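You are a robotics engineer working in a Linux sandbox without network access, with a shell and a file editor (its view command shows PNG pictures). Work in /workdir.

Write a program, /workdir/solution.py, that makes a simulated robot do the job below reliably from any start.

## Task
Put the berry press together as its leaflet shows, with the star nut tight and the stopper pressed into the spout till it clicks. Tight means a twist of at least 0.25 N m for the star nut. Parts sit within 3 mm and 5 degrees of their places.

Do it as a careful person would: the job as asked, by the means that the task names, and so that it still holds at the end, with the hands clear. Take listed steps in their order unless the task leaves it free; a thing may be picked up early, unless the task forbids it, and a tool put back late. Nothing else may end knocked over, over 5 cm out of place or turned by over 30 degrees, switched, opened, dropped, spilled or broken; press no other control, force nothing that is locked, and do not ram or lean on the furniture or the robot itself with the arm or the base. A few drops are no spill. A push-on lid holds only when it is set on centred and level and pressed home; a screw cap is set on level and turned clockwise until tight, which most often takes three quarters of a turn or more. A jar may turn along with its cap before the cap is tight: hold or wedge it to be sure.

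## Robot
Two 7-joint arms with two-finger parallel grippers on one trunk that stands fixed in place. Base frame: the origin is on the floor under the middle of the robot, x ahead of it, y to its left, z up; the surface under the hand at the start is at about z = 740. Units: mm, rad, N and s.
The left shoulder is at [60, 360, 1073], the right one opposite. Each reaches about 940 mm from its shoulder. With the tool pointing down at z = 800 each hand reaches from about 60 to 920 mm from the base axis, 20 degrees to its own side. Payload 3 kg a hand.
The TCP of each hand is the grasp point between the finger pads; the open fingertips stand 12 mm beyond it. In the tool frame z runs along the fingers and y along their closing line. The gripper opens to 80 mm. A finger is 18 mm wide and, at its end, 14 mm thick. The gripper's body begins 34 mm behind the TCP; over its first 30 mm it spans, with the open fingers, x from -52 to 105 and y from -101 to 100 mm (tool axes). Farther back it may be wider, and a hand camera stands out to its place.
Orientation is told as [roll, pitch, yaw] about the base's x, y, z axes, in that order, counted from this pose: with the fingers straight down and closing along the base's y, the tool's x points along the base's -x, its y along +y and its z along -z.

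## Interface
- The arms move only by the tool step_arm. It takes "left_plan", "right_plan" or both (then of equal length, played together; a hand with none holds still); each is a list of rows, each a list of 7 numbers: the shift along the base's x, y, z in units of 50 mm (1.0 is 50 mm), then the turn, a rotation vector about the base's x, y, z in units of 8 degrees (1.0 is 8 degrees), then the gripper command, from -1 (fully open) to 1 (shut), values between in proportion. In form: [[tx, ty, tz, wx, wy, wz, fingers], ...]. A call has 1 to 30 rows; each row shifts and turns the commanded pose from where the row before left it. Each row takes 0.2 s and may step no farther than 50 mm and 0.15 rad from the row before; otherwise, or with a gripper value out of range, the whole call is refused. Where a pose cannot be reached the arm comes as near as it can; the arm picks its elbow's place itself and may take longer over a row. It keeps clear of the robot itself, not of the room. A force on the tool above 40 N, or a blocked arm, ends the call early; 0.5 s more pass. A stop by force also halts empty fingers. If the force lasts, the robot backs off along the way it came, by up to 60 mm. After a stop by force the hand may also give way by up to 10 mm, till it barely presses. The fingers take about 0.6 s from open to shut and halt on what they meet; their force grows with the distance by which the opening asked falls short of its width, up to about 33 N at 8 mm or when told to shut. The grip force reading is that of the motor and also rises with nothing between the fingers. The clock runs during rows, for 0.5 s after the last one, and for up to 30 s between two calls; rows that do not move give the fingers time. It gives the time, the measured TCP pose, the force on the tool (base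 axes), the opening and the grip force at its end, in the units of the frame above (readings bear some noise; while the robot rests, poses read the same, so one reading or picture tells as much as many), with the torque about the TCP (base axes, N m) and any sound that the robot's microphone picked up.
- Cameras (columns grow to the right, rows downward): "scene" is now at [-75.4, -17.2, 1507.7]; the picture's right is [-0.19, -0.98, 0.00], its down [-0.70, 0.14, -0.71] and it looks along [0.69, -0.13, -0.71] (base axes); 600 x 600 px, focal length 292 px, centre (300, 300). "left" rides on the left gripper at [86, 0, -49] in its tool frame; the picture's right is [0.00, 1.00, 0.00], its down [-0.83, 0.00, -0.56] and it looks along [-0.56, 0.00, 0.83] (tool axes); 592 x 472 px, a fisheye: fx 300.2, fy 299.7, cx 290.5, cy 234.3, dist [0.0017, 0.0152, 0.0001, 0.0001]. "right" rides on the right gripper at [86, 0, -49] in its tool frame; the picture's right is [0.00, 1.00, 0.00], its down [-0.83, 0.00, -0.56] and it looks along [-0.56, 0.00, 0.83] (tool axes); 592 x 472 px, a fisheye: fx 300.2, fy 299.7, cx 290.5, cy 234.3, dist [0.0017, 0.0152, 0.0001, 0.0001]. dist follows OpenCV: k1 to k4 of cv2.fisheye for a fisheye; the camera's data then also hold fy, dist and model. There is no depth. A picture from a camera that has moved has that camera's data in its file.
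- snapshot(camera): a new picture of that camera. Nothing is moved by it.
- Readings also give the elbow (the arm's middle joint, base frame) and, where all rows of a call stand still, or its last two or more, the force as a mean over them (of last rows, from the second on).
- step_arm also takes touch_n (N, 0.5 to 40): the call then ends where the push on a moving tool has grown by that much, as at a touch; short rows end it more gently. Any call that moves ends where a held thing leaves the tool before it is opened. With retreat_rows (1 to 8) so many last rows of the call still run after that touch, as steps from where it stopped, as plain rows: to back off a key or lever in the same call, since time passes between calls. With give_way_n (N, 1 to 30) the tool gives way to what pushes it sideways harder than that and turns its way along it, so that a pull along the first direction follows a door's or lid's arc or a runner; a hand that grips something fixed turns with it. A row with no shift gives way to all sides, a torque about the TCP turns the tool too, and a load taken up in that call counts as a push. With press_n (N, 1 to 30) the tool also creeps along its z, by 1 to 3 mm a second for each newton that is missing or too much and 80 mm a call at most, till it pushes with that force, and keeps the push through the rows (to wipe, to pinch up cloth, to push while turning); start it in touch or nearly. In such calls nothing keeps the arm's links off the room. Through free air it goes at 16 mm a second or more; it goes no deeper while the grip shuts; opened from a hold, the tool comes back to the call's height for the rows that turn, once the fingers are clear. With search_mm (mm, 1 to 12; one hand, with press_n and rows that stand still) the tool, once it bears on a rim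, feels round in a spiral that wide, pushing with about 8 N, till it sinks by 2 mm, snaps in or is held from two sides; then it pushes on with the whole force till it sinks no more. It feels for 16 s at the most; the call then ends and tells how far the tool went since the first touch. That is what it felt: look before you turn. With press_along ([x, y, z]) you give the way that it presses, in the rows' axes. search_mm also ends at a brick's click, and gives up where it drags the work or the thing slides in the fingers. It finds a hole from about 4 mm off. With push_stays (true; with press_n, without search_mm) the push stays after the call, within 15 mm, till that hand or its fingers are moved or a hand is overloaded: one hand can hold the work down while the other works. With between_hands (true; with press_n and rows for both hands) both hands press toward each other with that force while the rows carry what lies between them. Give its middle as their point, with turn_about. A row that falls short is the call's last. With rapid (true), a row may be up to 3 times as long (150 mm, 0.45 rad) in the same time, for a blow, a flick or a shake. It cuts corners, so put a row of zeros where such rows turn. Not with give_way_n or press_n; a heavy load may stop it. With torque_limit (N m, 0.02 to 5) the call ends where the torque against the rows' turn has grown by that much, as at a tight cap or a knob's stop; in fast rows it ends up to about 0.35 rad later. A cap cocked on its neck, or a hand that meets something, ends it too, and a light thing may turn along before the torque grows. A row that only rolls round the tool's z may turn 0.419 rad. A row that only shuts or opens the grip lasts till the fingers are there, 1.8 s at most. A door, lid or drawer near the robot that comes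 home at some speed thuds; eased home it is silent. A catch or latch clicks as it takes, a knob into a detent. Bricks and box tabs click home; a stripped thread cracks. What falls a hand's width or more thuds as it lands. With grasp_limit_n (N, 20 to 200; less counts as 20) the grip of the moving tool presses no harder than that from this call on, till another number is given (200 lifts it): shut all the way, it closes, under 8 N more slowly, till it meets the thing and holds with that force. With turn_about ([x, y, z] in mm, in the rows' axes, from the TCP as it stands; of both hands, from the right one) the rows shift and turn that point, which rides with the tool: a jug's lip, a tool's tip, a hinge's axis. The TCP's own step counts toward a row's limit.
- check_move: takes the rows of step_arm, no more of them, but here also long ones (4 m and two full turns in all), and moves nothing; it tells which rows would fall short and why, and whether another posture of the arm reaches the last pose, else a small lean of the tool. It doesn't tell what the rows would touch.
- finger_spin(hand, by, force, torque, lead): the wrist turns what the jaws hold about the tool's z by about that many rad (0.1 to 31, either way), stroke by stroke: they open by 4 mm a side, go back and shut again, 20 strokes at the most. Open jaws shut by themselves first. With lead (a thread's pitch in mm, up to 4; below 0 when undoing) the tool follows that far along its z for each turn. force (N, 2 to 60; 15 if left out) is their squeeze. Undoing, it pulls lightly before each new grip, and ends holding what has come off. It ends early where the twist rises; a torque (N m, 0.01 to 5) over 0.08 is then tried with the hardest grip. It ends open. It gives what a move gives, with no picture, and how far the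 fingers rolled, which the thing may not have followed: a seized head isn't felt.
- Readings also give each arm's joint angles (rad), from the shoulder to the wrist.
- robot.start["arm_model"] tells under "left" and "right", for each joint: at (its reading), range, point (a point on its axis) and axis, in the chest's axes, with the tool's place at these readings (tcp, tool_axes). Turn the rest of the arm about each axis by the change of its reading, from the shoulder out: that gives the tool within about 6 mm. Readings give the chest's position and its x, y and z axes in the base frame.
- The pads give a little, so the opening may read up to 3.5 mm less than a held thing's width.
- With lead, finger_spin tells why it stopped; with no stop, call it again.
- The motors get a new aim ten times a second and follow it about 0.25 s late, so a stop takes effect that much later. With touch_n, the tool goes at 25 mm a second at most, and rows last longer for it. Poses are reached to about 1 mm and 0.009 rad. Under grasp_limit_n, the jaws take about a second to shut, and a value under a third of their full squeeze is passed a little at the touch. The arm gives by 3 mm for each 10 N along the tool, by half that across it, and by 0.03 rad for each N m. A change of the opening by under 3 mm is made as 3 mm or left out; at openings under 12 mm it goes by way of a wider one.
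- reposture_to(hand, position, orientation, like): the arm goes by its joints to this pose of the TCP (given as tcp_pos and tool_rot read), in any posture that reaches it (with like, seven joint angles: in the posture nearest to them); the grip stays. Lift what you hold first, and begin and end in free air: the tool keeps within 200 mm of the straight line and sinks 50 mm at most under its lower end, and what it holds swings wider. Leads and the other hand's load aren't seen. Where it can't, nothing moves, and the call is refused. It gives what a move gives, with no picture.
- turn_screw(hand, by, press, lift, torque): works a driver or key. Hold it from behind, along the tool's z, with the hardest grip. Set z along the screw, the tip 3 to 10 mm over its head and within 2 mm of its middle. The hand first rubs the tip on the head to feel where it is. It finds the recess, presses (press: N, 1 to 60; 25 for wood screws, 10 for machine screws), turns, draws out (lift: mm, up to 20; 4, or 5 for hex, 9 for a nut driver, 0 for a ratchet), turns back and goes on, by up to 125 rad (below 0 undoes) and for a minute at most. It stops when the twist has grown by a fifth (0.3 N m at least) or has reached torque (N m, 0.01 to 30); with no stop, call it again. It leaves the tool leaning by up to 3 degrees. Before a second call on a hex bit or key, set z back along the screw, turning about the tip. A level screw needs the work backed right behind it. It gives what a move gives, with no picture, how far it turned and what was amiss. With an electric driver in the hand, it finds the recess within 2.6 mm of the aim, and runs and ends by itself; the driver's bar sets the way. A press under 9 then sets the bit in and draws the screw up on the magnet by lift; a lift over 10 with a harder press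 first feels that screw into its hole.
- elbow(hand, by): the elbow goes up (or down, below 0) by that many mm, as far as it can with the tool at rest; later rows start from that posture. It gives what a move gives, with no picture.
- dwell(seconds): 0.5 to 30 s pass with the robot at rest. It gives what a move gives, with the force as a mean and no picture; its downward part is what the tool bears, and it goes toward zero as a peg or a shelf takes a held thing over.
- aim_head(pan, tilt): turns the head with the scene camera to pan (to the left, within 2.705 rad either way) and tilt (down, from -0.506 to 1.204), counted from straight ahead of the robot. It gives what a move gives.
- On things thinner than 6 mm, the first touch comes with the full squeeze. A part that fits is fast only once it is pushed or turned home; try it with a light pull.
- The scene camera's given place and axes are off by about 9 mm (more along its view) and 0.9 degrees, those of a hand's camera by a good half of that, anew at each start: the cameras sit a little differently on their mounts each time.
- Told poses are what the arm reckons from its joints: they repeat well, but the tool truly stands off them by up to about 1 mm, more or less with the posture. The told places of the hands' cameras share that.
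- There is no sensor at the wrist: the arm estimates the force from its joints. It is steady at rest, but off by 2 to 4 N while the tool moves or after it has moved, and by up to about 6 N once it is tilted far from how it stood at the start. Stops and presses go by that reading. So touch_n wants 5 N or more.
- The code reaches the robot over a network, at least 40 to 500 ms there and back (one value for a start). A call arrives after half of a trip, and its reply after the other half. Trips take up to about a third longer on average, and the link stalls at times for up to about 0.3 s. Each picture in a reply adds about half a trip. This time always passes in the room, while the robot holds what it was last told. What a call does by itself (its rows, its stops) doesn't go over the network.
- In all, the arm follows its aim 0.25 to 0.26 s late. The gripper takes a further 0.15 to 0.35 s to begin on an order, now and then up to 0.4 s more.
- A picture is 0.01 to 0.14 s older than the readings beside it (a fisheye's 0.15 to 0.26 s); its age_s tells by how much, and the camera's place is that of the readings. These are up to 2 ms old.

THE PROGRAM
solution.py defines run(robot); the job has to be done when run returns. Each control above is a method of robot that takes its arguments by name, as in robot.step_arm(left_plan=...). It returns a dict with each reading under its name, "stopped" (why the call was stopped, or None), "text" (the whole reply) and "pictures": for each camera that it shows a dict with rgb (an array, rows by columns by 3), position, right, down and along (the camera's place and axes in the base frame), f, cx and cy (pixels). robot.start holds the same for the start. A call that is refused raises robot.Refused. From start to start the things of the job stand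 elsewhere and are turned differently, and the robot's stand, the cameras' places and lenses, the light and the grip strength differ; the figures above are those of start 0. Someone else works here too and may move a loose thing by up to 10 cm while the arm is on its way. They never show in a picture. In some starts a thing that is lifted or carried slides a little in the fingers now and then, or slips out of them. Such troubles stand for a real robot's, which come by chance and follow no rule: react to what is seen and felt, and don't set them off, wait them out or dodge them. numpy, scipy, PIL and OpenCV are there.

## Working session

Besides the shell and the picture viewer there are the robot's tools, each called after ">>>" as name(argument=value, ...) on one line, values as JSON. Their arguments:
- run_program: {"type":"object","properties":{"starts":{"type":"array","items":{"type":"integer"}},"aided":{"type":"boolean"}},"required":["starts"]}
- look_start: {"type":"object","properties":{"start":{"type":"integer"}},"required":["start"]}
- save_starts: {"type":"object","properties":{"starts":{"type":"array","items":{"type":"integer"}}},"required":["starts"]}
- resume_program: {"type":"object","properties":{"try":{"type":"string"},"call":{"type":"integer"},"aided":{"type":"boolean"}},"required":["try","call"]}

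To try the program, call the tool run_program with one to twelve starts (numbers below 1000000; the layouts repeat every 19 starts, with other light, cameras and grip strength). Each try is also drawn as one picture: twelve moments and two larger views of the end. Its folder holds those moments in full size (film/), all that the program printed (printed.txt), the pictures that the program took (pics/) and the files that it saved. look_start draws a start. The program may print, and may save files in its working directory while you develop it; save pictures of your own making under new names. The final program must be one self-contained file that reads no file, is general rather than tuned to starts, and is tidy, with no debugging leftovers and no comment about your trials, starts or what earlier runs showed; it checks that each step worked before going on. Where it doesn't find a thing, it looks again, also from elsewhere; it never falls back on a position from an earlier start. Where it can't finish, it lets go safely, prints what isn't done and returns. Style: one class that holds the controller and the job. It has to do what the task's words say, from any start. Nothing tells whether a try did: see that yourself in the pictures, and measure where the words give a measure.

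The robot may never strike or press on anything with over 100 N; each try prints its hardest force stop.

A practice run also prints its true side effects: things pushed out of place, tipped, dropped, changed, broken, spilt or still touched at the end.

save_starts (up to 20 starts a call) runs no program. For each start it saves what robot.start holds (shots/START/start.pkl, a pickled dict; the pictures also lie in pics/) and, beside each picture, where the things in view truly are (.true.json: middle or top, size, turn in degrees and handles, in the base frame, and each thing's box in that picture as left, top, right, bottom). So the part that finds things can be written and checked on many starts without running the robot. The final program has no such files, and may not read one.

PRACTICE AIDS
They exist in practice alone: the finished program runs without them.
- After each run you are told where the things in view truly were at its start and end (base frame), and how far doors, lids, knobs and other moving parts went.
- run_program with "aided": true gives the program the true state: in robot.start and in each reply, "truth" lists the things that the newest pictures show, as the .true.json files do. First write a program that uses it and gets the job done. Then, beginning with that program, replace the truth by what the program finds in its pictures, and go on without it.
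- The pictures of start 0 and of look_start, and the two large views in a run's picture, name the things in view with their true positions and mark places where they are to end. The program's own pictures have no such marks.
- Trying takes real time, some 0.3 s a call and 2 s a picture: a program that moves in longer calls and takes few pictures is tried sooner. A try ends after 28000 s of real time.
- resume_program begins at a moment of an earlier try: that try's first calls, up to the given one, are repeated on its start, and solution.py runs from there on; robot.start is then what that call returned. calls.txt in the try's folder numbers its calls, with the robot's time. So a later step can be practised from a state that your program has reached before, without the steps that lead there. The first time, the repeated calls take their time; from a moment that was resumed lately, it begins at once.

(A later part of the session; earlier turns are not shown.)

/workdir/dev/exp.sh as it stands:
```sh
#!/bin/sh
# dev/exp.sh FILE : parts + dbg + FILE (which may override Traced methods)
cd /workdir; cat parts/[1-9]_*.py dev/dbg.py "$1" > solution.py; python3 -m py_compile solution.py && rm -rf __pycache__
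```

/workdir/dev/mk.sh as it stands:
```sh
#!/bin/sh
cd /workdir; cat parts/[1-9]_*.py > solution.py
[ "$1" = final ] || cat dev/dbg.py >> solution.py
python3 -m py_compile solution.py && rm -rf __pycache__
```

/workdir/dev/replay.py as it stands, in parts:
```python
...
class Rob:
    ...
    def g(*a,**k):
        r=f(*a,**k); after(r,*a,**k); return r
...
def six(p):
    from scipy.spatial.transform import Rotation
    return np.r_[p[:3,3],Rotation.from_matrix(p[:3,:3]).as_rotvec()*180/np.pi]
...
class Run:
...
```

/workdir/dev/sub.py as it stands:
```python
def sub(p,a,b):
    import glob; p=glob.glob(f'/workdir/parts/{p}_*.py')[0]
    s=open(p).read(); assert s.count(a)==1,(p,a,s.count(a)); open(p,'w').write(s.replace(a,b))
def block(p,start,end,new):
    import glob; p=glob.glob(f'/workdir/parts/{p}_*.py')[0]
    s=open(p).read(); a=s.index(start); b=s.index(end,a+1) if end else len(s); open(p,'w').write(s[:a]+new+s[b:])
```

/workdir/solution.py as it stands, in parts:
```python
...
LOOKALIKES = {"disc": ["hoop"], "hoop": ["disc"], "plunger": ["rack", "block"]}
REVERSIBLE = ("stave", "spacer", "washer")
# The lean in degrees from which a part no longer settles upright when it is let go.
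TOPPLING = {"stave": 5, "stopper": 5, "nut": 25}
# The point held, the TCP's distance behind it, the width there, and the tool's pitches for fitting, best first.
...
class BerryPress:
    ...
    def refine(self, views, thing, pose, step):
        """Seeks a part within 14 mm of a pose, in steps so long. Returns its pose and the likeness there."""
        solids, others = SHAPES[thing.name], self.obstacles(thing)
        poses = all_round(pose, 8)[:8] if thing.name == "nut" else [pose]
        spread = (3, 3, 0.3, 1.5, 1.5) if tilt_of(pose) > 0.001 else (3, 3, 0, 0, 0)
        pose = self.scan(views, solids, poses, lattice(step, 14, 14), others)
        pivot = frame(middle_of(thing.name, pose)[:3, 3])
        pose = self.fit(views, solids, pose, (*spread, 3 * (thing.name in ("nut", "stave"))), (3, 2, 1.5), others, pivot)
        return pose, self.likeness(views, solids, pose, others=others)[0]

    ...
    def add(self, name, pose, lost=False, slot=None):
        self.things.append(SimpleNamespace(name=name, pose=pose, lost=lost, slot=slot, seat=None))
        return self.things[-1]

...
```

>>> run_program(starts=[20,21,22,23,25,26,27,28,29,38])

```text
start 20: the program crashed; ended at 252 s after 158 calls; force stops 0; side effects: bp drain is still touched; picture: runs/033_start20/film.png
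truly, at the start (base frame, mm): oak stave middle [633.0, 442.0, 796.0], turned -88.0 degrees; oak stave middle [635.0, 402.0, 796.0], turned -88.0 degrees; oak stave middle [636.0, 362.0, 796.0], turned -88.0 degrees; oak stave middle [638.0, 323.0, 796.0], turned -88.0 degrees; oak stave middle [675.0, 444.0, 796.0], turned -88.0 degrees; oak stave middle [677.0, 404.0, 796.0], turned -88.0 degrees; oak stave middle [678.0, 364.0, 796.0], turned -88.0 degrees; oak stave middle [680.0, 324.0, 796.0], turned -88.0 degrees; oak stave middle [717.0, 446.0, 796.0], turned -88.0 degrees; oak stave middle [718.0, 406.0, 796.0], turned -88.0 degrees; oak stave middle [720.0, 366.0, 796.0], turned -88.0 degrees; oak stave middle [722.0, 326.0, 796.0], turned -88.0 degrees; drain disc middle [490.0, -250.0, 750.0], turned 38.0 degrees; beech plunger middle [698.0, -322.0, 766.0], turned -19.0 degrees; basket hoop middle [666.0, -81.0, 749.0], turned -85.0 degrees; walnut spacer middle [432.0, 29.0, 751.0], turned -150.0 degrees
truly, at the end (base frame, mm): oak stave middle [633.0, 442.0, 796.0], turned -88.0 degrees; oak stave middle [635.0, 402.0, 796.0], turned -88.0 degrees; oak stave middle [636.0, 362.0, 796.0], turned -88.0 degrees; oak stave middle [638.0, 323.0, 796.0], turned -88.0 degrees; oak stave middle [675.0, 444.0, 796.0], turned -88.0 degrees; oak stave middle [677.0, 404.0, 796.0], turned -88.0 degrees; oak stave middle [678.0, 364.0, 796.0], turned -88.0 degrees; oak stave middle [680.0, 324.0, 796.0], turned -88.0 degrees; oak stave middle [717.0, 446.0, 796.0], turned -88.0 degrees; oak stave middle [718.0, 406.0, 796.0], turned -88.0 degrees; oak stave middle [720.0, 366.0, 796.0], turned -88.0 degrees; oak stave middle [722.0, 326.0, 796.0], turned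 -88.0 degrees; drain disc middle [489.0, -251.0, 751.0], turned 38.0 degrees; beech plunger middle [698.0, -322.0, 766.0], turned -19.0 degrees; basket hoop middle [666.0, -81.0, 749.0], turned -85.0 degrees; walnut spacer middle [432.0, 29.0, 751.0], turned -150.0 degrees
Trouble: the pictures of the base do not agree.
Trouble: the stopper is not in sight.
Traceback (most recent call last):
  File "solution.py", line 1449, in run
    try: job.assemble()
         ~~~~~~~~~~~~^^
  File "solution.py", line 1435, in method
    try: r = getattr(BerryPress, name)(s, *a, **k)
             ~~~~~~~~~~~~~~~~~~~~~~~~~^^^^^^^^^^^^
  File "solution.py", line 1381, in assemble
    steps.get(name, partial(self.slide_on, name))()
    ~~~~~~~~~~~~~~~~~~~~~~~~~~~~~~~~~~~~~~~~~~~~~^^
  File "solution.py", line 1435, in method
    try: r = getattr(BerryPress, name)(s, *a, **k)
             ~~~~~~~~~~~~~~~~~~~~~~~~~^^^^^^^^^^^^
  File "solution.py", line 1242, in slide_on
    self.take(name, mouths)
    ~~~~~~~~~^^^^^^^^^^^^^^
  File "solution.py", line 1435, in method
    try: r = getattr(BerryPress, name)(s, *a, **k)
             ~~~~~~~~~~~~~~~~~~~~~~~~~^^^^^^^^^^^^
  File "solution.py", line 1109, in take
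    self.grasp(plan)
    ~~~~~~~~~~^^^^^^
  File "solution.py", line 1435, in method
    try: r = getattr(BerryPress, name)(s, *a, **k)
             ~~~~~~~~~~~~~~~~~~~~~~~~~^^^^^^^^^^^^
  File "solution.py", line 1070, in grasp
    pose = self.fit([view], SHAPES[thing.name], pose, (*spread, 2 * (thing.name in ANGULAR)), reaches,
                                                                                   ^^^^^^^
NameError: name 'ANGULAR' is not defined

start 21: the program crashed; ended at 110 s after 57 calls; force stops 0; side effects: bp drain is still touched; picture: runs/033_start21/film.png
truly, at the start (base frame, mm): oak stave middle [496.0, 408.0, 796.0], turned -78.0 degrees; oak stave middle [504.0, 369.0, 796.0], turned -78.0 degrees; oak stave middle [512.0, 330.0, 796.0], turned -78.0 degrees; oak stave middle [521.0, 291.0, 796.0], turned -78.0 degrees; oak stave middle [537.0, 417.0, 796.0], turned -78.0 degrees; oak stave middle [545.0, 378.0, 796.0], turned -78.0 degrees; oak stave middle [554.0, 339.0, 796.0], turned -78.0 degrees; oak stave middle [562.0, 299.0, 796.0], turned -78.0 degrees; oak stave middle [578.0, 426.0, 796.0], turned -78.0 degrees; oak stave middle [586.0, 386.0, 796.0], turned -78.0 degrees; oak stave middle [595.0, 347.0, 796.0], turned -78.0 degrees; oak stave middle [603.0, 308.0, 796.0], turned -78.0 degrees; drain disc middle [597.0, -101.0, 750.0], turned -104.0 degrees; beech plunger middle [366.0, -174.0, 766.0], turned -50.0 degrees; basket hoop middle [547.0, -284.0, 749.0], turned -178.0 degrees; walnut spacer middle [627.0, 0.0, 751.0], turned -87.0 degrees
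truly, at the end (base frame, mm): oak stave middle [496.0, 408.0, 796.0], turned -78.0 degrees; oak stave middle [504.0, 369.0, 796.0], turned -78.0 degrees; oak stave middle [512.0, 330.0, 796.0], turned -78.0 degrees; oak stave middle [521.0, 291.0, 796.0], turned -78.0 degrees; oak stave middle [537.0, 417.0, 796.0], turned -78.0 degrees; oak stave middle [545.0, 378.0, 796.0], turned -78.0 degrees; oak stave middle [554.0, 339.0, 796.0], turned -78.0 degrees; oak stave middle [562.0, 299.0, 796.0], turned -78.0 degrees; oak stave middle [578.0, 426.0, 796.0], turned -78.0 degrees; oak stave middle [586.0, 386.0, 796.0], turned -78.0 degrees; oak stave middle [595.0, 347.0, 796.0], turned -78.0 degrees; oak stave middle [603.0, 308.0, 796.0], turned -78.0 degrees; drain disc middle [597.0, -101.0, 751.0], turned -104.0 degrees; beech plunger middle [366.0, -174.0, 766.0], turned -50.0 degrees; basket hoop middle [547.0, -284.0, 749.0], turned -178.0 degrees; walnut spacer middle [627.0, 0.0, 751.0], turned -87.0 degrees
Traceback (most recent call last):
  File "solution.py", line 1449, in run
    try: job.assemble()
         ~~~~~~~~~~~~^^
  File "solution.py", line 1435, in method
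    try: r = getattr(BerryPress, name)(s, *a, **k)
             ~~~~~~~~~~~~~~~~~~~~~~~~~^^^^^^^^^^^^
  File "solution.py", line 1381, in assemble
    steps.get(name, partial(self.slide_on, name))()
    ~~~~~~~~~~~~~~~~~~~~~~~~~~~~~~~~~~~~~~~~~~~~~^^
  File "solution.py", line 1435, in method
    try: r = getattr(BerryPress, name)(s, *a, **k)
             ~~~~~~~~~~~~~~~~~~~~~~~~~^^^^^^^^^^^^
  File "solution.py", line 1242, in slide_on
    self.take(name, mouths)
    ~~~~~~~~~^^^^^^^^^^^^^^
  File "solution.py", line 1435, in method
    try: r = getattr(BerryPress, name)(s, *a, **k)
             ~~~~~~~~~~~~~~~~~~~~~~~~~^^^^^^^^^^^^
  File "solution.py", line 1109, in take
    self.grasp(plan)
    ~~~~~~~~~~^^^^^^
  File "solution.py", line 1435, in method
    try: r = getattr(BerryPress, name)(s, *a, **k)
             ~~~~~~~~~~~~~~~~~~~~~~~~~^^^^^^^^^^^^
  File "solution.py", line 1070, in grasp
    pose = self.fit([view], SHAPES[thing.name], pose, (*spread, 2 * (thing.name in ANGULAR)), reaches,
                                                                                   ^^^^^^^
NameError: name 'ANGULAR' is not defined

start 22: the program crashed; ended at 102 s after 55 calls; force stops 0; side effects: bp drain is still touched; picture: runs/033_start22/film.png
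truly, at the start (base frame, mm): oak stave middle [531.0, 445.0, 796.0], turned -117.0 degrees; oak stave middle [513.0, 410.0, 796.0], turned -117.0 degrees; oak stave middle [494.0, 374.0, 796.0], turned -117.0 degrees; oak stave middle [476.0, 339.0, 796.0], turned -117.0 degrees; oak stave middle [568.0, 426.0, 796.0], turned -117.0 degrees; oak stave middle [550.0, 391.0, 796.0], turned -117.0 degrees; oak stave middle [532.0, 355.0, 796.0], turned -117.0 degrees; oak stave middle [513.0, 320.0, 796.0], turned -117.0 degrees; oak stave middle [606.0, 407.0, 796.0], turned -117.0 degrees; oak stave middle [587.0, 371.0, 796.0], turned -117.0 degrees; oak stave middle [569.0, 336.0, 796.0], turned -117.0 degrees; oak stave middle [550.0, 300.0, 796.0], turned -117.0 degrees; drain disc middle [348.0, 23.0, 750.0], turned 140.0 degrees; beech plunger middle [401.0, -227.0, 766.0], turned 121.0 degrees; basket hoop middle [607.0, -113.0, 749.0], turned -73.0 degrees; walnut spacer middle [679.0, 135.0, 751.0], turned 88.0 degrees
truly, at the end (base frame, mm): oak stave middle [531.0, 445.0, 796.0], turned -117.0 degrees; oak stave middle [513.0, 410.0, 796.0], turned -117.0 degrees; oak stave middle [494.0, 374.0, 796.0], turned -117.0 degrees; oak stave middle [476.0, 339.0, 796.0], turned -117.0 degrees; oak stave middle [568.0, 426.0, 796.0], turned -117.0 degrees; oak stave middle [550.0, 391.0, 796.0], turned -117.0 degrees; oak stave middle [532.0, 355.0, 796.0], turned -117.0 degrees; oak stave middle [513.0, 320.0, 796.0], turned -117.0 degrees; oak stave middle [606.0, 407.0, 796.0], turned -117.0 degrees; oak stave middle [587.0, 371.0, 796.0], turned -117.0 degrees; oak stave middle [569.0, 336.0, 796.0], turned -117.0 degrees; oak stave middle [550.0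, 300.0, 796.0], turned -117.0 degrees; drain disc middle [347.0, 24.0, 751.0], turned 140.0 degrees; beech plunger middle [401.0, -227.0, 766.0], turned 121.0 degrees; basket hoop middle [607.0, -113.0, 749.0], turned -73.0 degrees; walnut spacer middle [679.0, 135.0, 751.0], turned 88.0 degrees
Traceback (most recent call last):
  File "solution.py", line 1449, in run
    try: job.assemble()
         ~~~~~~~~~~~~^^
  File "solution.py", line 1435, in method
    try: r = getattr(BerryPress, name)(s, *a, **k)
             ~~~~~~~~~~~~~~~~~~~~~~~~~^^^^^^^^^^^^
  File "solution.py", line 1381, in assemble
    steps.get(name, partial(self.slide_on, name))()
    ~~~~~~~~~~~~~~~~~~~~~~~~~~~~~~~~~~~~~~~~~~~~~^^
  File "solution.py", line 1435, in method
    try: r = getattr(BerryPress, name)(s, *a, **k)
             ~~~~~~~~~~~~~~~~~~~~~~~~~^^^^^^^^^^^^
  File "solution.py", line 1242, in slide_on
    self.take(name, mouths)
    ~~~~~~~~~^^^^^^^^^^^^^^
  File "solution.py", line 1435, in method
    try: r = getattr(BerryPress, name)(s, *a, **k)
             ~~~~~~~~~~~~~~~~~~~~~~~~~^^^^^^^^^^^^
  File "solution.py", line 1109, in take
    self.grasp(plan)
    ~~~~~~~~~~^^^^^^
  File "solution.py", line 1435, in method
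    try: r = getattr(BerryPress, name)(s, *a, **k)
             ~~~~~~~~~~~~~~~~~~~~~~~~~^^^^^^^^^^^^
  File "solution.py", line 1070, in grasp
    pose = self.fit([view], SHAPES[thing.name], pose, (*spread, 2 * (thing.name in ANGULAR)), reaches,
                                                                                   ^^^^^^^
NameError: name 'ANGULAR' is not defined

start 23: the program crashed; ended at 119 s after 55 calls; force stops 0; side effects: bp drain is still touched; picture: runs/033_start23/film.png
truly, at the start (base frame, mm): oak stave middle [648.0, 280.0, 796.0], turned -112.0 degrees; oak stave middle [633.0, 243.0, 796.0], turned -112.0 degrees; oak stave middle [618.0, 206.0, 796.0], turned -112.0 degrees; oak stave middle [603.0, 169.0, 796.0], turned -112.0 degrees; oak stave middle [687.0, 264.0, 796.0], turned -112.0 degrees; oak stave middle [672.0, 227.0, 796.0], turned -112.0 degrees; oak stave middle [657.0, 190.0, 796.0], turned -112.0 degrees; oak stave middle [642.0, 153.0, 796.0], turned -112.0 degrees; oak stave middle [726.0, 248.0, 796.0], turned -112.0 degrees; oak stave middle [711.0, 211.0, 796.0], turned -112.0 degrees; oak stave middle [696.0, 174.0, 796.0], turned -112.0 degrees; oak stave middle [681.0, 137.0, 796.0], turned -112.0 degrees; drain disc middle [416.0, -103.0, 750.0], turned -163.0 degrees; beech plunger middle [470.0, -312.0, 766.0], turned 137.0 degrees; basket hoop middle [670.0, -243.0, 749.0], turned -5.0 degrees; walnut spacer middle [567.0, -469.0, 751.0], turned -27.0 degrees
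truly, at the end (base frame, mm): oak stave middle [648.0, 280.0, 796.0], turned -112.0 degrees; oak stave middle [633.0, 243.0, 796.0], turned -112.0 degrees; oak stave middle [618.0, 206.0, 796.0], turned -112.0 degrees; oak stave middle [603.0, 169.0, 796.0], turned -112.0 degrees; oak stave middle [687.0, 264.0, 796.0], turned -112.0 degrees; oak stave middle [672.0, 227.0, 796.0], turned -112.0 degrees; oak stave middle [657.0, 190.0, 796.0], turned -112.0 degrees; oak stave middle [642.0, 153.0, 796.0], turned -112.0 degrees; oak stave middle [726.0, 248.0, 796.0], turned -112.0 degrees; oak stave middle [711.0, 211.0, 796.0], turned -112.0 degrees; oak stave middle [696.0, 174.0, 796.0], turned -112.0 degrees; oak stave middle [681.0, 137.0, 796.0], turned -112.0 degrees; drain disc middle [415.0, -102.0, 751.0], turned -162.0 degrees; beech plunger middle [470.0, -312.0, 766.0], turned 137.0 degrees; basket hoop middle [670.0, -243.0, 749.0], turned -5.0 degrees; walnut spacer middle [567.0, -469.0, 751.0], turned -27.0 degrees
Traceback (most recent call last):
  File "solution.py", line 1449, in run
    try: job.assemble()
         ~~~~~~~~~~~~^^
  File "solution.py", line 1435, in method
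    try: r = getattr(BerryPress, name)(s, *a, **k)
             ~~~~~~~~~~~~~~~~~~~~~~~~~^^^^^^^^^^^^
  File "solution.py", line 1381, in assemble
    steps.get(name, partial(self.slide_on, name))()
    ~~~~~~~~~~~~~~~~~~~~~~~~~~~~~~~~~~~~~~~~~~~~~^^
  File "solution.py", line 1435, in method
    try: r = getattr(BerryPress, name)(s, *a, **k)
             ~~~~~~~~~~~~~~~~~~~~~~~~~^^^^^^^^^^^^
  File "solution.py", line 1242, in slide_on
    self.take(name, mouths)
    ~~~~~~~~~^^^^^^^^^^^^^^
  File "solution.py", line 1435, in method
    try: r = getattr(BerryPress, name)(s, *a, **k)
             ~~~~~~~~~~~~~~~~~~~~~~~~~^^^^^^^^^^^^
  File "solution.py", line 1109, in take
    self.grasp(plan)
    ~~~~~~~~~~^^^^^^
  File "solution.py", line 1435, in method
    try: r = getattr(BerryPress, name)(s, *a, **k)
             ~~~~~~~~~~~~~~~~~~~~~~~~~^^^^^^^^^^^^
  File "solution.py", line 1070, in grasp
    pose = self.fit([view], SHAPES[thing.name], pose, (*spread, 2 * (thing.name in ANGULAR)), reaches,
                                                                                   ^^^^^^^
NameError: name 'ANGULAR' is not defined

start 25: the program crashed; ended at 108 s after 56 calls; force stops 0; side effects: bp drain is still touched; picture: runs/033_start25/film.png
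truly, at the start (base frame, mm): oak stave middle [486.0, 379.0, 796.0], turned -95.0 degrees; oak stave middle [483.0, 339.0, 796.0], turned -95.0 degrees; oak stave middle [479.0, 299.0, 796.0], turned -95.0 degrees; oak stave middle [475.0, 259.0, 796.0], turned -95.0 degrees; oak stave middle [528.0, 375.0, 796.0], turned -95.0 degrees; oak stave middle [524.0, 335.0, 796.0], turned -95.0 degrees; oak stave middle [521.0, 295.0, 796.0], turned -95.0 degrees; oak stave middle [517.0, 256.0, 796.0], turned -95.0 degrees; oak stave middle [570.0, 371.0, 796.0], turned -95.0 degrees; oak stave middle [566.0, 331.0, 796.0], turned -95.0 degrees; oak stave middle [563.0, 292.0, 796.0], turned -95.0 degrees; oak stave middle [559.0, 252.0, 796.0], turned -95.0 degrees; drain disc middle [321.0, -72.0, 750.0], turned -101.0 degrees; beech plunger middle [384.0, -226.0, 766.0], turned 167.0 degrees; basket hoop middle [599.0, -186.0, 749.0], turned -21.0 degrees; walnut spacer middle [747.0, -347.0, 751.0], turned 39.0 degrees
truly, at the end (base frame, mm): oak stave middle [486.0, 379.0, 796.0], turned -95.0 degrees; oak stave middle [483.0, 339.0, 796.0], turned -95.0 degrees; oak stave middle [479.0, 299.0, 796.0], turned -95.0 degrees; oak stave middle [475.0, 259.0, 796.0], turned -95.0 degrees; oak stave middle [528.0, 375.0, 796.0], turned -95.0 degrees; oak stave middle [524.0, 335.0, 796.0], turned -95.0 degrees; oak stave middle [521.0, 295.0, 796.0], turned -95.0 degrees; oak stave middle [517.0, 256.0, 796.0], turned -95.0 degrees; oak stave middle [570.0, 371.0, 796.0], turned -95.0 degrees; oak stave middle [566.0, 331.0, 796.0], turned -95.0 degrees; oak stave middle [563.0, 292.0, 796.0], turned -95.0 degrees; oak stave middle [559.0, 252.0, 796.0],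 turned -95.0 degrees; drain disc middle [321.0, -72.0, 751.0], turned -102.0 degrees; beech plunger middle [384.0, -226.0, 766.0], turned 167.0 degrees; basket hoop middle [599.0, -186.0, 749.0], turned -21.0 degrees; walnut spacer middle [747.0, -347.0, 751.0], turned 39.0 degrees
Traceback (most recent call last):
  File "solution.py", line 1449, in run
    try: job.assemble()
         ~~~~~~~~~~~~^^
  File "solution.py", line 1435, in method
    try: r = getattr(BerryPress, name)(s, *a, **k)
             ~~~~~~~~~~~~~~~~~~~~~~~~~^^^^^^^^^^^^
  File "solution.py", line 1381, in assemble
    steps.get(name, partial(self.slide_on, name))()
    ~~~~~~~~~~~~~~~~~~~~~~~~~~~~~~~~~~~~~~~~~~~~~^^
  File "solution.py", line 1435, in method
    try: r = getattr(BerryPress, name)(s, *a, **k)
             ~~~~~~~~~~~~~~~~~~~~~~~~~^^^^^^^^^^^^
  File "solution.py", line 1242, in slide_on
    self.take(name, mouths)
    ~~~~~~~~~^^^^^^^^^^^^^^
  File "solution.py", line 1435, in method
    try: r = getattr(BerryPress, name)(s, *a, **k)
             ~~~~~~~~~~~~~~~~~~~~~~~~~^^^^^^^^^^^^
  File "solution.py", line 1109, in take
    self.grasp(plan)
    ~~~~~~~~~~^^^^^^
  File "solution.py", line 1435, in method
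    try: r = getattr(BerryPress, name)(s, *a, **k)
             ~~~~~~~~~~~~~~~~~~~~~~~~~^^^^^^^^^^^^
  File "solution.py", line 1070, in grasp
    pose = self.fit([view], SHAPES[thing.name], pose, (*spread, 2 * (thing.name in ANGULAR)), reaches,
                                                                                   ^^^^^^^
NameError: name 'ANGULAR' is not defined

start 26: the program crashed; ended at 100 s after 57 calls; force stops 0; side effects: bp drain is still touched; picture: runs/033_start26/film.png
truly, at the start (base frame, mm): oak stave middle [520.0, 289.0, 796.0], turned -70.0 degrees; oak stave middle [534.0, 251.0, 796.0], turned -70.0 degrees; oak stave middle [548.0, 214.0, 796.0], turned -70.0 degrees; oak stave middle [561.0, 176.0, 796.0], turned -70.0 degrees; oak stave middle [560.0, 303.0, 796.0], turned -70.0 degrees; oak stave middle [573.0, 266.0, 796.0], turned -70.0 degrees; oak stave middle [587.0, 228.0, 796.0], turned -70.0 degrees; oak stave middle [601.0, 190.0, 796.0], turned -70.0 degrees; oak stave middle [599.0, 317.0, 796.0], turned -70.0 degrees; oak stave middle [613.0, 280.0, 796.0], turned -70.0 degrees; oak stave middle [627.0, 242.0, 796.0], turned -70.0 degrees; oak stave middle [640.0, 205.0, 796.0], turned -70.0 degrees; drain disc middle [341.0, -138.0, 750.0], turned 135.0 degrees; beech plunger middle [356.0, -298.0, 766.0], turned 119.0 degrees; basket hoop middle [566.0, -147.0, 749.0], turned -82.0 degrees; walnut spacer middle [599.0, -395.0, 751.0], turned -95.0 degrees
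truly, at the end (base frame, mm): oak stave middle [520.0, 289.0, 796.0], turned -70.0 degrees; oak stave middle [534.0, 251.0, 796.0], turned -70.0 degrees; oak stave middle [548.0, 214.0, 796.0], turned -70.0 degrees; oak stave middle [561.0, 176.0, 796.0], turned -70.0 degrees; oak stave middle [560.0, 303.0, 796.0], turned -70.0 degrees; oak stave middle [573.0, 266.0, 796.0], turned -70.0 degrees; oak stave middle [587.0, 228.0, 796.0], turned -70.0 degrees; oak stave middle [601.0, 190.0, 796.0], turned -70.0 degrees; oak stave middle [599.0, 317.0, 796.0], turned -70.0 degrees; oak stave middle [613.0, 280.0, 796.0], turned -70.0 degrees; oak stave middle [627.0, 242.0, 796.0], turned -70.0 degrees; oak stave middle [640.0, 205.0, 796.0], turned -70.0 degrees; drain disc middle [341.0, -138.0, 751.0], turned 135.0 degrees; beech plunger middle [356.0, -298.0, 766.0], turned 119.0 degrees; basket hoop middle [566.0, -147.0, 749.0], turned -82.0 degrees; walnut spacer middle [599.0, -395.0, 751.0], turned -95.0 degrees
Traceback (most recent call last):
  File "solution.py", line 1449, in run
    try: job.assemble()
         ~~~~~~~~~~~~^^
  File "solution.py", line 1435, in method
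    try: r = getattr(BerryPress, name)(s, *a, **k)
             ~~~~~~~~~~~~~~~~~~~~~~~~~^^^^^^^^^^^^
  File "solution.py", line 1381, in assemble
    steps.get(name, partial(self.slide_on, name))()
    ~~~~~~~~~~~~~~~~~~~~~~~~~~~~~~~~~~~~~~~~~~~~~^^
  File "solution.py", line 1435, in method
    try: r = getattr(BerryPress, name)(s, *a, **k)
             ~~~~~~~~~~~~~~~~~~~~~~~~~^^^^^^^^^^^^
  File "solution.py", line 1242, in slide_on
    self.take(name, mouths)
    ~~~~~~~~~^^^^^^^^^^^^^^
  File "solution.py", line 1435, in method
    try: r = getattr(BerryPress, name)(s, *a, **k)
             ~~~~~~~~~~~~~~~~~~~~~~~~~^^^^^^^^^^^^
  File "solution.py", line 1109, in take
    self.grasp(plan)
    ~~~~~~~~~~^^^^^^
  File "solution.py", line 1435, in method
    try: r = getattr(BerryPress, name)(s, *a, **k)
             ~~~~~~~~~~~~~~~~~~~~~~~~~^^^^^^^^^^^^
  File "solution.py", line 1070, in grasp
    pose = self.fit([view], SHAPES[thing.name], pose, (*spread, 2 * (thing.name in ANGULAR)), reaches,
                                                                                   ^^^^^^^
NameError: name 'ANGULAR' is not defined

start 27: the program crashed; ended at 97 s after 55 calls; force stops 0; side effects: bp drain is still touched; picture: runs/033_start27/film.png
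truly, at the start (base frame, mm): oak stave middle [528.0, 390.0, 796.0], turned -87.0 degrees; oak stave middle [530.0, 350.0, 796.0], turned -87.0 degrees; oak stave middle [532.0, 310.0, 796.0], turned -87.0 degrees; oak stave middle [535.0, 270.0, 796.0], turned -87.0 degrees; oak stave middle [570.0, 392.0, 796.0], turned -87.0 degrees; oak stave middle [572.0, 353.0, 796.0], turned -87.0 degrees; oak stave middle [574.0, 313.0, 796.0], turned -87.0 degrees; oak stave middle [577.0, 273.0, 796.0], turned -87.0 degrees; oak stave middle [611.0, 395.0, 796.0], turned -87.0 degrees; oak stave middle [614.0, 355.0, 796.0], turned -87.0 degrees; oak stave middle [616.0, 315.0, 796.0], turned -87.0 degrees; oak stave middle [619.0, 275.0, 796.0], turned -87.0 degrees; drain disc middle [382.0, -182.0, 750.0], turned -133.0 degrees; beech plunger middle [397.0, -415.0, 766.0], turned -10.0 degrees; basket hoop middle [562.0, -218.0, 749.0], turned -74.0 degrees; walnut spacer middle [641.0, -374.0, 751.0], turned 14.0 degrees
truly, at the end (base frame, mm): oak stave middle [528.0, 390.0, 796.0], turned -87.0 degrees; oak stave middle [530.0, 350.0, 796.0], turned -87.0 degrees; oak stave middle [532.0, 310.0, 796.0], turned -87.0 degrees; oak stave middle [535.0, 270.0, 796.0], turned -87.0 degrees; oak stave middle [570.0, 392.0, 796.0], turned -87.0 degrees; oak stave middle [572.0, 353.0, 796.0], turned -87.0 degrees; oak stave middle [574.0, 313.0, 796.0], turned -87.0 degrees; oak stave middle [577.0, 273.0, 796.0], turned -87.0 degrees; oak stave middle [611.0, 395.0, 796.0], turned -87.0 degrees; oak stave middle [614.0, 355.0, 796.0], turned -87.0 degrees; oak stave middle [616.0, 315.0, 796.0], turned -87.0 degrees; oak stave middle [619.0, 275.0, 796.0],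 turned -87.0 degrees; drain disc middle [382.0, -182.0, 751.0], turned -133.0 degrees; beech plunger middle [397.0, -415.0, 766.0], turned -10.0 degrees; basket hoop middle [562.0, -218.0, 749.0], turned -74.0 degrees; walnut spacer middle [641.0, -374.0, 751.0], turned 14.0 degrees
Traceback (most recent call last):
  File "solution.py", line 1449, in run
    try: job.assemble()
         ~~~~~~~~~~~~^^
  File "solution.py", line 1435, in method
    try: r = getattr(BerryPress, name)(s, *a, **k)
             ~~~~~~~~~~~~~~~~~~~~~~~~~^^^^^^^^^^^^
  File "solution.py", line 1381, in assemble
    steps.get(name, partial(self.slide_on, name))()
    ~~~~~~~~~~~~~~~~~~~~~~~~~~~~~~~~~~~~~~~~~~~~~^^
  File "solution.py", line 1435, in method
    try: r = getattr(BerryPress, name)(s, *a, **k)
             ~~~~~~~~~~~~~~~~~~~~~~~~~^^^^^^^^^^^^
  File "solution.py", line 1242, in slide_on
    self.take(name, mouths)
    ~~~~~~~~~^^^^^^^^^^^^^^
  File "solution.py", line 1435, in method
    try: r = getattr(BerryPress, name)(s, *a, **k)
             ~~~~~~~~~~~~~~~~~~~~~~~~~^^^^^^^^^^^^
  File "solution.py", line 1109, in take
    self.grasp(plan)
    ~~~~~~~~~~^^^^^^
  File "solution.py", line 1435, in method
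    try: r = getattr(BerryPress, name)(s, *a, **k)
             ~~~~~~~~~~~~~~~~~~~~~~~~~^^^^^^^^^^^^
  File "solution.py", line 1070, in grasp
    pose = self.fit([view], SHAPES[thing.name], pose, (*spread, 2 * (thing.name in ANGULAR)), reaches,
                                                                                   ^^^^^^^
NameError: name 'ANGULAR' is not defined

start 28: the program crashed; ended at 101 s after 56 calls; force stops 0; side effects: bp drain is still touched; picture: runs/033_start28/film.png
truly, at the start (base frame, mm): oak stave middle [517.0, 314.0, 796.0], turned -92.0 degrees; oak stave middle [516.0, 274.0, 796.0], turned -92.0 degrees; oak stave middle [514.0, 234.0, 796.0], turned -92.0 degrees; oak stave middle [513.0, 194.0, 796.0], turned -92.0 degrees; oak stave middle [559.0, 312.0, 796.0], turned -92.0 degrees; oak stave middle [558.0, 272.0, 796.0], turned -92.0 degrees; oak stave middle [556.0, 232.0, 796.0], turned -92.0 degrees; oak stave middle [555.0, 192.0, 796.0], turned -92.0 degrees; oak stave middle [601.0, 311.0, 796.0], turned -92.0 degrees; oak stave middle [600.0, 271.0, 796.0], turned -92.0 degrees; oak stave middle [598.0, 231.0, 796.0], turned -92.0 degrees; oak stave middle [597.0, 191.0, 796.0], turned -92.0 degrees; drain disc middle [398.0, -163.0, 750.0], turned 117.0 degrees; beech plunger middle [644.0, -429.0, 766.0], turned -170.0 degrees; basket hoop middle [680.0, -234.0, 749.0], turned 10.0 degrees; walnut spacer middle [863.0, -317.0, 751.0], turned 29.0 degrees
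truly, at the end (base frame, mm): oak stave middle [517.0, 314.0, 796.0], turned -92.0 degrees; oak stave middle [516.0, 274.0, 796.0], turned -92.0 degrees; oak stave middle [514.0, 234.0, 796.0], turned -92.0 degrees; oak stave middle [513.0, 194.0, 796.0], turned -92.0 degrees; oak stave middle [559.0, 312.0, 796.0], turned -92.0 degrees; oak stave middle [558.0, 272.0, 796.0], turned -92.0 degrees; oak stave middle [556.0, 232.0, 796.0], turned -92.0 degrees; oak stave middle [555.0, 192.0, 796.0], turned -92.0 degrees; oak stave middle [601.0, 311.0, 796.0], turned -92.0 degrees; oak stave middle [600.0, 271.0, 796.0], turned -92.0 degrees; oak stave middle [598.0, 231.0, 796.0], turned -92.0 degrees; oak stave middle [597.0, 191.0, 796.0], turned -92.0 degrees; drain disc middle [398.0, -164.0, 751.0], turned 117.0 degrees; beech plunger middle [644.0, -429.0, 766.0], turned -170.0 degrees; basket hoop middle [680.0, -234.0, 749.0], turned 10.0 degrees; walnut spacer middle [863.0, -317.0, 751.0], turned 29.0 degrees
Traceback (most recent call last):
  File "solution.py", line 1449, in run
    try: job.assemble()
         ~~~~~~~~~~~~^^
  File "solution.py", line 1435, in method
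    try: r = getattr(BerryPress, name)(s, *a, **k)
             ~~~~~~~~~~~~~~~~~~~~~~~~~^^^^^^^^^^^^
  File "solution.py", line 1381, in assemble
    steps.get(name, partial(self.slide_on, name))()
    ~~~~~~~~~~~~~~~~~~~~~~~~~~~~~~~~~~~~~~~~~~~~~^^
  File "solution.py", line 1435, in method
    try: r = getattr(BerryPress, name)(s, *a, **k)
             ~~~~~~~~~~~~~~~~~~~~~~~~~^^^^^^^^^^^^
  File "solution.py", line 1242, in slide_on
    self.take(name, mouths)
    ~~~~~~~~~^^^^^^^^^^^^^^
  File "solution.py", line 1435, in method
    try: r = getattr(BerryPress, name)(s, *a, **k)
             ~~~~~~~~~~~~~~~~~~~~~~~~~^^^^^^^^^^^^
  File "solution.py", line 1109, in take
    self.grasp(plan)
    ~~~~~~~~~~^^^^^^
  File "solution.py", line 1435, in method
    try: r = getattr(BerryPress, name)(s, *a, **k)
             ~~~~~~~~~~~~~~~~~~~~~~~~~^^^^^^^^^^^^
  File "solution.py", line 1070, in grasp
    pose = self.fit([view], SHAPES[thing.name], pose, (*spread, 2 * (thing.name in ANGULAR)), reaches,
                                                                                   ^^^^^^^
NameError: name 'ANGULAR' is not defined

start 29: the program crashed; ended at 100 s after 55 calls; force stops 0; side effects: bp drain is still touched; picture: runs/033_start29/film.png
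truly, at the start (base frame, mm): oak stave middle [490.0, 459.0, 796.0], turned -65.0 degrees; oak stave middle [506.0, 423.0, 796.0], turned -65.0 degrees; oak stave middle [523.0, 387.0, 796.0], turned -65.0 degrees; oak stave middle [540.0, 350.0, 796.0], turned -65.0 degrees; oak stave middle [528.0, 477.0, 796.0], turned -65.0 degrees; oak stave middle [545.0, 440.0, 796.0], turned -65.0 degrees; oak stave middle [561.0, 404.0, 796.0], turned -65.0 degrees; oak stave middle [578.0, 368.0, 796.0], turned -65.0 degrees; oak stave middle [566.0, 494.0, 796.0], turned -65.0 degrees; oak stave middle [583.0, 458.0, 796.0], turned -65.0 degrees; oak stave middle [599.0, 422.0, 796.0], turned -65.0 degrees; oak stave middle [616.0, 385.0, 796.0], turned -65.0 degrees; drain disc middle [316.0, 12.0, 750.0], turned 139.0 degrees; beech plunger middle [378.0, -130.0, 766.0], turned -89.0 degrees; basket hoop middle [549.0, -50.0, 749.0], turned 79.0 degrees; walnut spacer middle [581.0, -279.0, 751.0], turned -50.0 degrees
truly, at the end (base frame, mm): oak stave middle [490.0, 459.0, 796.0], turned -65.0 degrees; oak stave middle [506.0, 423.0, 796.0], turned -65.0 degrees; oak stave middle [523.0, 387.0, 796.0], turned -65.0 degrees; oak stave middle [540.0, 350.0, 796.0], turned -65.0 degrees; oak stave middle [528.0, 477.0, 796.0], turned -65.0 degrees; oak stave middle [545.0, 440.0, 796.0], turned -65.0 degrees; oak stave middle [561.0, 404.0, 796.0], turned -65.0 degrees; oak stave middle [578.0, 368.0, 796.0], turned -65.0 degrees; oak stave middle [566.0, 494.0, 796.0], turned -65.0 degrees; oak stave middle [583.0, 458.0, 796.0], turned -65.0 degrees; oak stave middle [599.0, 422.0, 796.0], turned -65.0 degrees; oak stave middle [616.0, 385.0, 796.0], turned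 -65.0 degrees; drain disc middle [316.0, 12.0, 751.0], turned 139.0 degrees; beech plunger middle [378.0, -130.0, 766.0], turned -89.0 degrees; basket hoop middle [549.0, -50.0, 749.0], turned 79.0 degrees; walnut spacer middle [581.0, -279.0, 751.0], turned -50.0 degrees
Traceback (most recent call last):
  File "solution.py", line 1449, in run
    try: job.assemble()
         ~~~~~~~~~~~~^^
  File "solution.py", line 1435, in method
    try: r = getattr(BerryPress, name)(s, *a, **k)
             ~~~~~~~~~~~~~~~~~~~~~~~~~^^^^^^^^^^^^
  File "solution.py", line 1381, in assemble
    steps.get(name, partial(self.slide_on, name))()
    ~~~~~~~~~~~~~~~~~~~~~~~~~~~~~~~~~~~~~~~~~~~~~^^
  File "solution.py", line 1435, in method
    try: r = getattr(BerryPress, name)(s, *a, **k)
             ~~~~~~~~~~~~~~~~~~~~~~~~~^^^^^^^^^^^^
  File "solution.py", line 1242, in slide_on
    self.take(name, mouths)
    ~~~~~~~~~^^^^^^^^^^^^^^
  File "solution.py", line 1435, in method
    try: r = getattr(BerryPress, name)(s, *a, **k)
             ~~~~~~~~~~~~~~~~~~~~~~~~~^^^^^^^^^^^^
  File "solution.py", line 1109, in take
    self.grasp(plan)
    ~~~~~~~~~~^^^^^^
  File "solution.py", line 1435, in method
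    try: r = getattr(BerryPress, name)(s, *a, **k)
             ~~~~~~~~~~~~~~~~~~~~~~~~~^^^^^^^^^^^^
  File "solution.py", line 1070, in grasp
    pose = self.fit([view], SHAPES[thing.name], pose, (*spread, 2 * (thing.name in ANGULAR)), reaches,
                                                                                   ^^^^^^^
NameError: name 'ANGULAR' is not defined

start 38: the program crashed; ended at 110 s after 56 calls; force stops 0; side effects: bp drain is still touched; picture: runs/033_start38/film.png
truly, at the start (base frame, mm): oak stave middle [639.0, 258.0, 796.0], turned -98.0 degrees; oak stave middle [633.0, 219.0, 796.0], turned -98.0 degrees; oak stave middle [627.0, 179.0, 796.0], turned -98.0 degrees; oak stave middle [622.0, 140.0, 796.0], turned -98.0 degrees; oak stave middle [681.0, 252.0, 796.0], turned -98.0 degrees; oak stave middle [675.0, 213.0, 796.0], turned -98.0 degrees; oak stave middle [669.0, 173.0, 796.0], turned -98.0 degrees; oak stave middle [663.0, 133.0, 796.0], turned -98.0 degrees; oak stave middle [722.0, 246.0, 796.0], turned -98.0 degrees; oak stave middle [716.0, 207.0, 796.0], turned -98.0 degrees; oak stave middle [710.0, 167.0, 796.0], turned -98.0 degrees; oak stave middle [705.0, 127.0, 796.0], turned -98.0 degrees; drain disc middle [462.0, -237.0, 750.0], turned 135.0 degrees; beech plunger middle [441.0, -451.0, 766.0], turned 154.0 degrees; basket hoop middle [663.0, -254.0, 749.0], turned 119.0 degrees; walnut spacer middle [665.0, -433.0, 751.0], turned -83.0 degrees
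truly, at the end (base frame, mm): oak stave middle [639.0, 258.0, 796.0], turned -98.0 degrees; oak stave middle [633.0, 219.0, 796.0], turned -98.0 degrees; oak stave middle [627.0, 179.0, 796.0], turned -98.0 degrees; oak stave middle [622.0, 140.0, 796.0], turned -98.0 degrees; oak stave middle [681.0, 252.0, 796.0], turned -98.0 degrees; oak stave middle [675.0, 213.0, 796.0], turned -98.0 degrees; oak stave middle [669.0, 173.0, 796.0], turned -98.0 degrees; oak stave middle [663.0, 133.0, 796.0], turned -98.0 degrees; oak stave middle [722.0, 246.0, 796.0], turned -98.0 degrees; oak stave middle [716.0, 207.0, 796.0], turned -98.0 degrees; oak stave middle [710.0, 167.0, 796.0], turned -98.0 degrees; oak stave middle [705.0, 127.0, 796.0], turned -98.0 degrees; drain disc middle [462.0, -238.0, 751.0], turned 135.0 degrees; beech plunger middle [441.0, -451.0, 766.0], turned 154.0 degrees; basket hoop middle [663.0, -254.0, 749.0], turned 119.0 degrees; walnut spacer middle [665.0, -433.0, 751.0], turned -83.0 degrees
Traceback (most recent call last):
  File "solution.py", line 1449, in run
    try: job.assemble()
         ~~~~~~~~~~~~^^
  File "solution.py", line 1435, in method
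    try: r = getattr(BerryPress, name)(s, *a, **k)
             ~~~~~~~~~~~~~~~~~~~~~~~~~^^^^^^^^^^^^
  File "solution.py", line 1381, in assemble
    steps.get(name, partial(self.slide_on, name))()
    ~~~~~~~~~~~~~~~~~~~~~~~~~~~~~~~~~~~~~~~~~~~~~^^
  File "solution.py", line 1435, in method
    try: r = getattr(BerryPress, name)(s, *a, **k)
             ~~~~~~~~~~~~~~~~~~~~~~~~~^^^^^^^^^^^^
  File "solution.py", line 1242, in slide_on
    self.take(name, mouths)
    ~~~~~~~~~^^^^^^^^^^^^^^
  File "solution.py", line 1435, in method
    try: r = getattr(BerryPress, name)(s, *a, **k)
             ~~~~~~~~~~~~~~~~~~~~~~~~~^^^^^^^^^^^^
  File "solution.py", line 1109, in take
    self.grasp(plan)
    ~~~~~~~~~~^^^^^^
  File "solution.py", line 1435, in method
    try: r = getattr(BerryPress, name)(s, *a, **k)
             ~~~~~~~~~~~~~~~~~~~~~~~~~^^^^^^^^^^^^
  File "solution.py", line 1070, in grasp
    pose = self.fit([view], SHAPES[thing.name], pose, (*spread, 2 * (thing.name in ANGULAR)), reaches,
                                                                                   ^^^^^^^
NameError: name 'ANGULAR' is not defined
```

```bash
cd /workdir/dev && python3 - <<'E'
from sub import *
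sub(5,'''(*spread, 3 * (thing.name in ("nut", "stave")))''','''(*spread, 3 * (thing.name in ANGULAR))''')
sub(2,'''REVERSIBLE = ("stave", "spacer", "washer")
''','''REVERSIBLE = ("stave", "spacer", "washer")
ANGULAR = ("stave", "nut")
''')
E
cat > lint.py <<'E'
"""undefined globals / unknown self attributes in solution.py"""
import dis,types,builtins,re,sys
src=open('/workdir/solution.py').read(); g={}; code=compile(src,'solution.py','exec'); exec(code,g); bad=set()
def walk(c):
    for i in dis.get_instructions(c):
        if i.opname=='LOAD_GLOBAL' and i.argval not in g and not hasattr(builtins,i.argval): bad.add(i.argval)
    for k in c.co_consts:
        if isinstance(k,types.CodeType): walk(k)
walk(code)
known=set(vars(g['BerryPress']))|set(re.findall(r'self\.(\w+)(?:, self\.\w+)* =',src))|set(re.findall(r', self\.(\w+)(?=[\w., ]* = )',src))
bad|={'self.'+a for a in re.findall(r'self\.(\w+)',src) if a not in known}
print('LINT',bad or 'ok'); sys.exit(bool(bad))
E
echo 'python3 dev/lint.py' >> mk.sh; echo 'python3 dev/lint.py' >> exp.sh; sh mk.sh
python3 - <<'E'
from replay import *
R=Run('033_start20')
for t in R.trace:
    if t[0]<150 and (t[1] in('>survey','>calibrate','<calibrate') or t[1][0]=='!' or (t[1]=='like' and t[2] in(['base'],['stopper']))): print(t[0],t[1],(t[2],round(t[3],2),six(t[4])) if t[1]=='like' else t[2])
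E
```

```text
LINT ok
1 >survey []
14 >calibrate ['left', None]
26 like (['base'], 0.8, array([608.98, 140.2 , 740.  ,   0.  ,   0.  ,  -0.09]))
26 like (['base'], 0.85, array([608.98, 140.2 , 740.  ,   0.  ,   0.  ,  -0.09]))
26 like (['base'], 0.79, array([608.98, 140.2 , 740.  ,   0.  ,   0.  ,  -0.09]))
26 like (['base'], 0.85, array([608.98, 140.2 , 740.  ,   0.  ,   0.  ,  -0.09]))
26 like (['base'], 0.78, array([608.98, 140.2 , 740.  ,   0.  ,   0.  ,  -0.09]))
26 like (['base'], 0.76, array([608.98, 140.2 , 740.  ,   0.  ,   0.  ,  -0.09]))
26 <calibrate None
33 >calibrate ['right', None]
45 like (['base'], 0.61, array([612.54, 139.35, 740.  ,   0.  ,   0.  ,   0.66]))
45 like (['base'], 0.5, array([612.54, 139.35, 740.  ,   0.  ,   0.  ,   0.66]))
45 like (['base'], 0.11, array([612.54, 139.35, 740.  ,   0.  ,   0.  ,   0.66]))
45 like (['base'], 0.16, array([612.54, 139.35, 740.  ,   0.  ,   0.  ,   0.66]))
45 like (['base'], 0.15, array([612.54, 139.35, 740.  ,   0.  ,   0.  ,   0.66]))
45 like (['base'], 0.13, array([612.54, 139.35, 740.  ,   0.  ,   0.  ,   0.66]))
45 !calibrate the pictures of the base do not agree
45 !survey the pictures of the base do not agree
46 >survey []
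59 >calibrate ['left', None]
71 like (['base'], 0.78, array([608.92, 140.33, 740.  ,   0.  ,   0.  ,  -0.08]))
71 like (['base'], 0.84, array([608.92, 140.33, 740.  ,   0.  ,   0.  ,  -0.08]))
71 like (['base'], 0.78, array([608.92, 140.33, 740.  ,   0.  ,   0.  ,  -0.08]))
71 like (['base'], 0.84, array([608.92, 140.33, 740.  ,   0.  ,   0.  ,  -0.08]))
71 like (['base'], 0.77, array([608.92, 140.33, 740.  ,   0.  ,   0.  ,  -0.08]))
71 like (['base'], 0.76, array([608.92, 140.33, 740.  ,   0.  ,   0.  ,  -0.08]))
71 <calibrate None
78 >calibrate ['right', None]
90 like (['base'], 0.75, array([610.34, 140.87, 740.  ,   0.  ,   0.  ,  -0.04]))
90 like (['base'], 0.8, array([610.34, 140.87, 740.  ,   0.  ,   0.  ,  -0.04]))
90 like (['base'], 0.82, array([610.34, 140.87, 740.  ,   0.  ,   0.  ,  -0.04]))
90 like (['base'], 0.8, array([610.34, 140.87, 740.  ,   0.  ,   0.  ,  -0.04]))
90 like (['base'], 0.79, array([610.34, 140.87, 740.  ,   0.  ,   0.  ,  -0.04]))
90 like (['base'], 0.8, array([610.34, 140.87, 740.  ,   0.  ,   0.  ,  -0.04]))
90 <calibrate None
90 like (['stopper'], 0.12, array([ 809.88, -363.17,  740.  ,    0.  ,    0.  ,    0.  ]))
90 like (['stopper'], 0.05, array([ 858.95, -473.95,  740.  ,    0.  ,    0.  ,    0.  ]))
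90 like (['stopper'], 0.2, array([ 834.99, -369.04,  740.  ,    0.  ,    0.  ,    0.  ]))
90 !survey the stopper is not in sight
112 like (['stopper'], 0.11, array([702.8 , -10.76, 754.43,  78.51,  75.83, -13.76]))
112 like (['stopper'], 0.17, array([704.04, -14.08, 749.06,  78.42,  76.19, -13.28]))
112 like (['stopper'], 0.1, array([710.92, -23.15, 740.55,  -7.41,   8.8 ,  33.19]))
112 like (['stopper'], 0.16, array([707.08, -23.15, 718.36,  -0.58,   8.06,  32.61]))
112 like (['stopper'], -0.02, array([696.33, -15.12, 757.34, -49.79,  84.64, -79.17]))
112 like (['stopper'], 0.02, array([711.89, -21.4 , 753.14, -53.03,  96.05, -75.58]))
112 like (['stopper'], 0.09, array([ 720.4 ,  -19.11,  764.5 , -167.89,  -31.27,   48.62]))
112 like (['stopper'], 0.16, array([715.01, -19.07, 754.89, 162.17,  32.81, -61.7 ]))
112 like (['stopper'], -0.06, array([ 724.86,  -29.56,  750.42,   57.55,  -99.9 , -115.42]))
112 like (['stopper'], 0.13, array([ 737.94,  -47.49,  747.7 ,   57.03,  -96.58, -117.02]))
112 like (['stopper'], 0.06, array([ 721.85,  -26.4 ,  746.97,   11.06,  -51.24, -121.65]))
112 like (['stopper'], 0.14, array([ 724.71,  -36.92,  736.68,    5.73,  -54.63, -122.86]))
112 like (['stopper'], 0.03, array([716.16, -11.48, 765.3 ,  53.7 , 148.44, -66.73]))
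112 like (['stopper'], -0.01, array([718.16, -13.57, 762.25,  55.91, 149.61, -68.72]))
112 like (['stopper'], 0.1, array([705.17, -18.7 , 736.15,  21.47,  19.51,  13.98]))
112 like (['stopper'], 0.08, array([704.26, -18.02, 740.75,  13.96,  21.89,  15.75]))
112 like (['stopper'], -0.07, array([704.42, -17.54, 749.79, -37.79,  53.19, -82.01]))
112 like (['stopper'], -0.08, array([722.55, -20.3 , 756.64, -32.21,  54.77, -85.31]))
112 like (['stopper'], -0.09, array([ 720.3 ,  -32.01,  761.63,   22.27, -135.07,  -62.64]))
112 like (['stopper'], -0.04, array([ 720.98,  -33.46,  760.39,   26.56, -136.18,  -52.58]))
112 like (['stopper'], 0.09, array([717.57, -21.81, 766.78, -40.68, 173.9 ,   7.17]))
112 like (['stopper'], 0.12, array([ 718.85,  -21.55,  763.66,   39.76, -167.8 ,   -1.81]))
112 like (['stopper'], 0.1, array([705.72, -13.87, 756.73, 147.37, -32.5 ,  50.62]))
112 like (['stopper'], 0.08, array([710.27, -18.18, 747.46, 142.76, -37.15,  38.26]))
125 like (['stopper'], 0.63, array([776.24, 401.19, 740.  ,   0.  ,   0.  ,   0.  ]))
125 like (['stopper'], 0.08, array([1061.05,  246.54,  740.  ,    0.  ,    0.  ,    0.  ]))
125 like (['stopper'], 0.0, array([1038.04,  -33.5 ,  740.  ,    0.  ,    0.  ,    0.  ]))
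148 like (['stopper'], 0.73, array([777.45, 401.67, 740.  ,   0.  ,   0.  ,   0.  ]))
```

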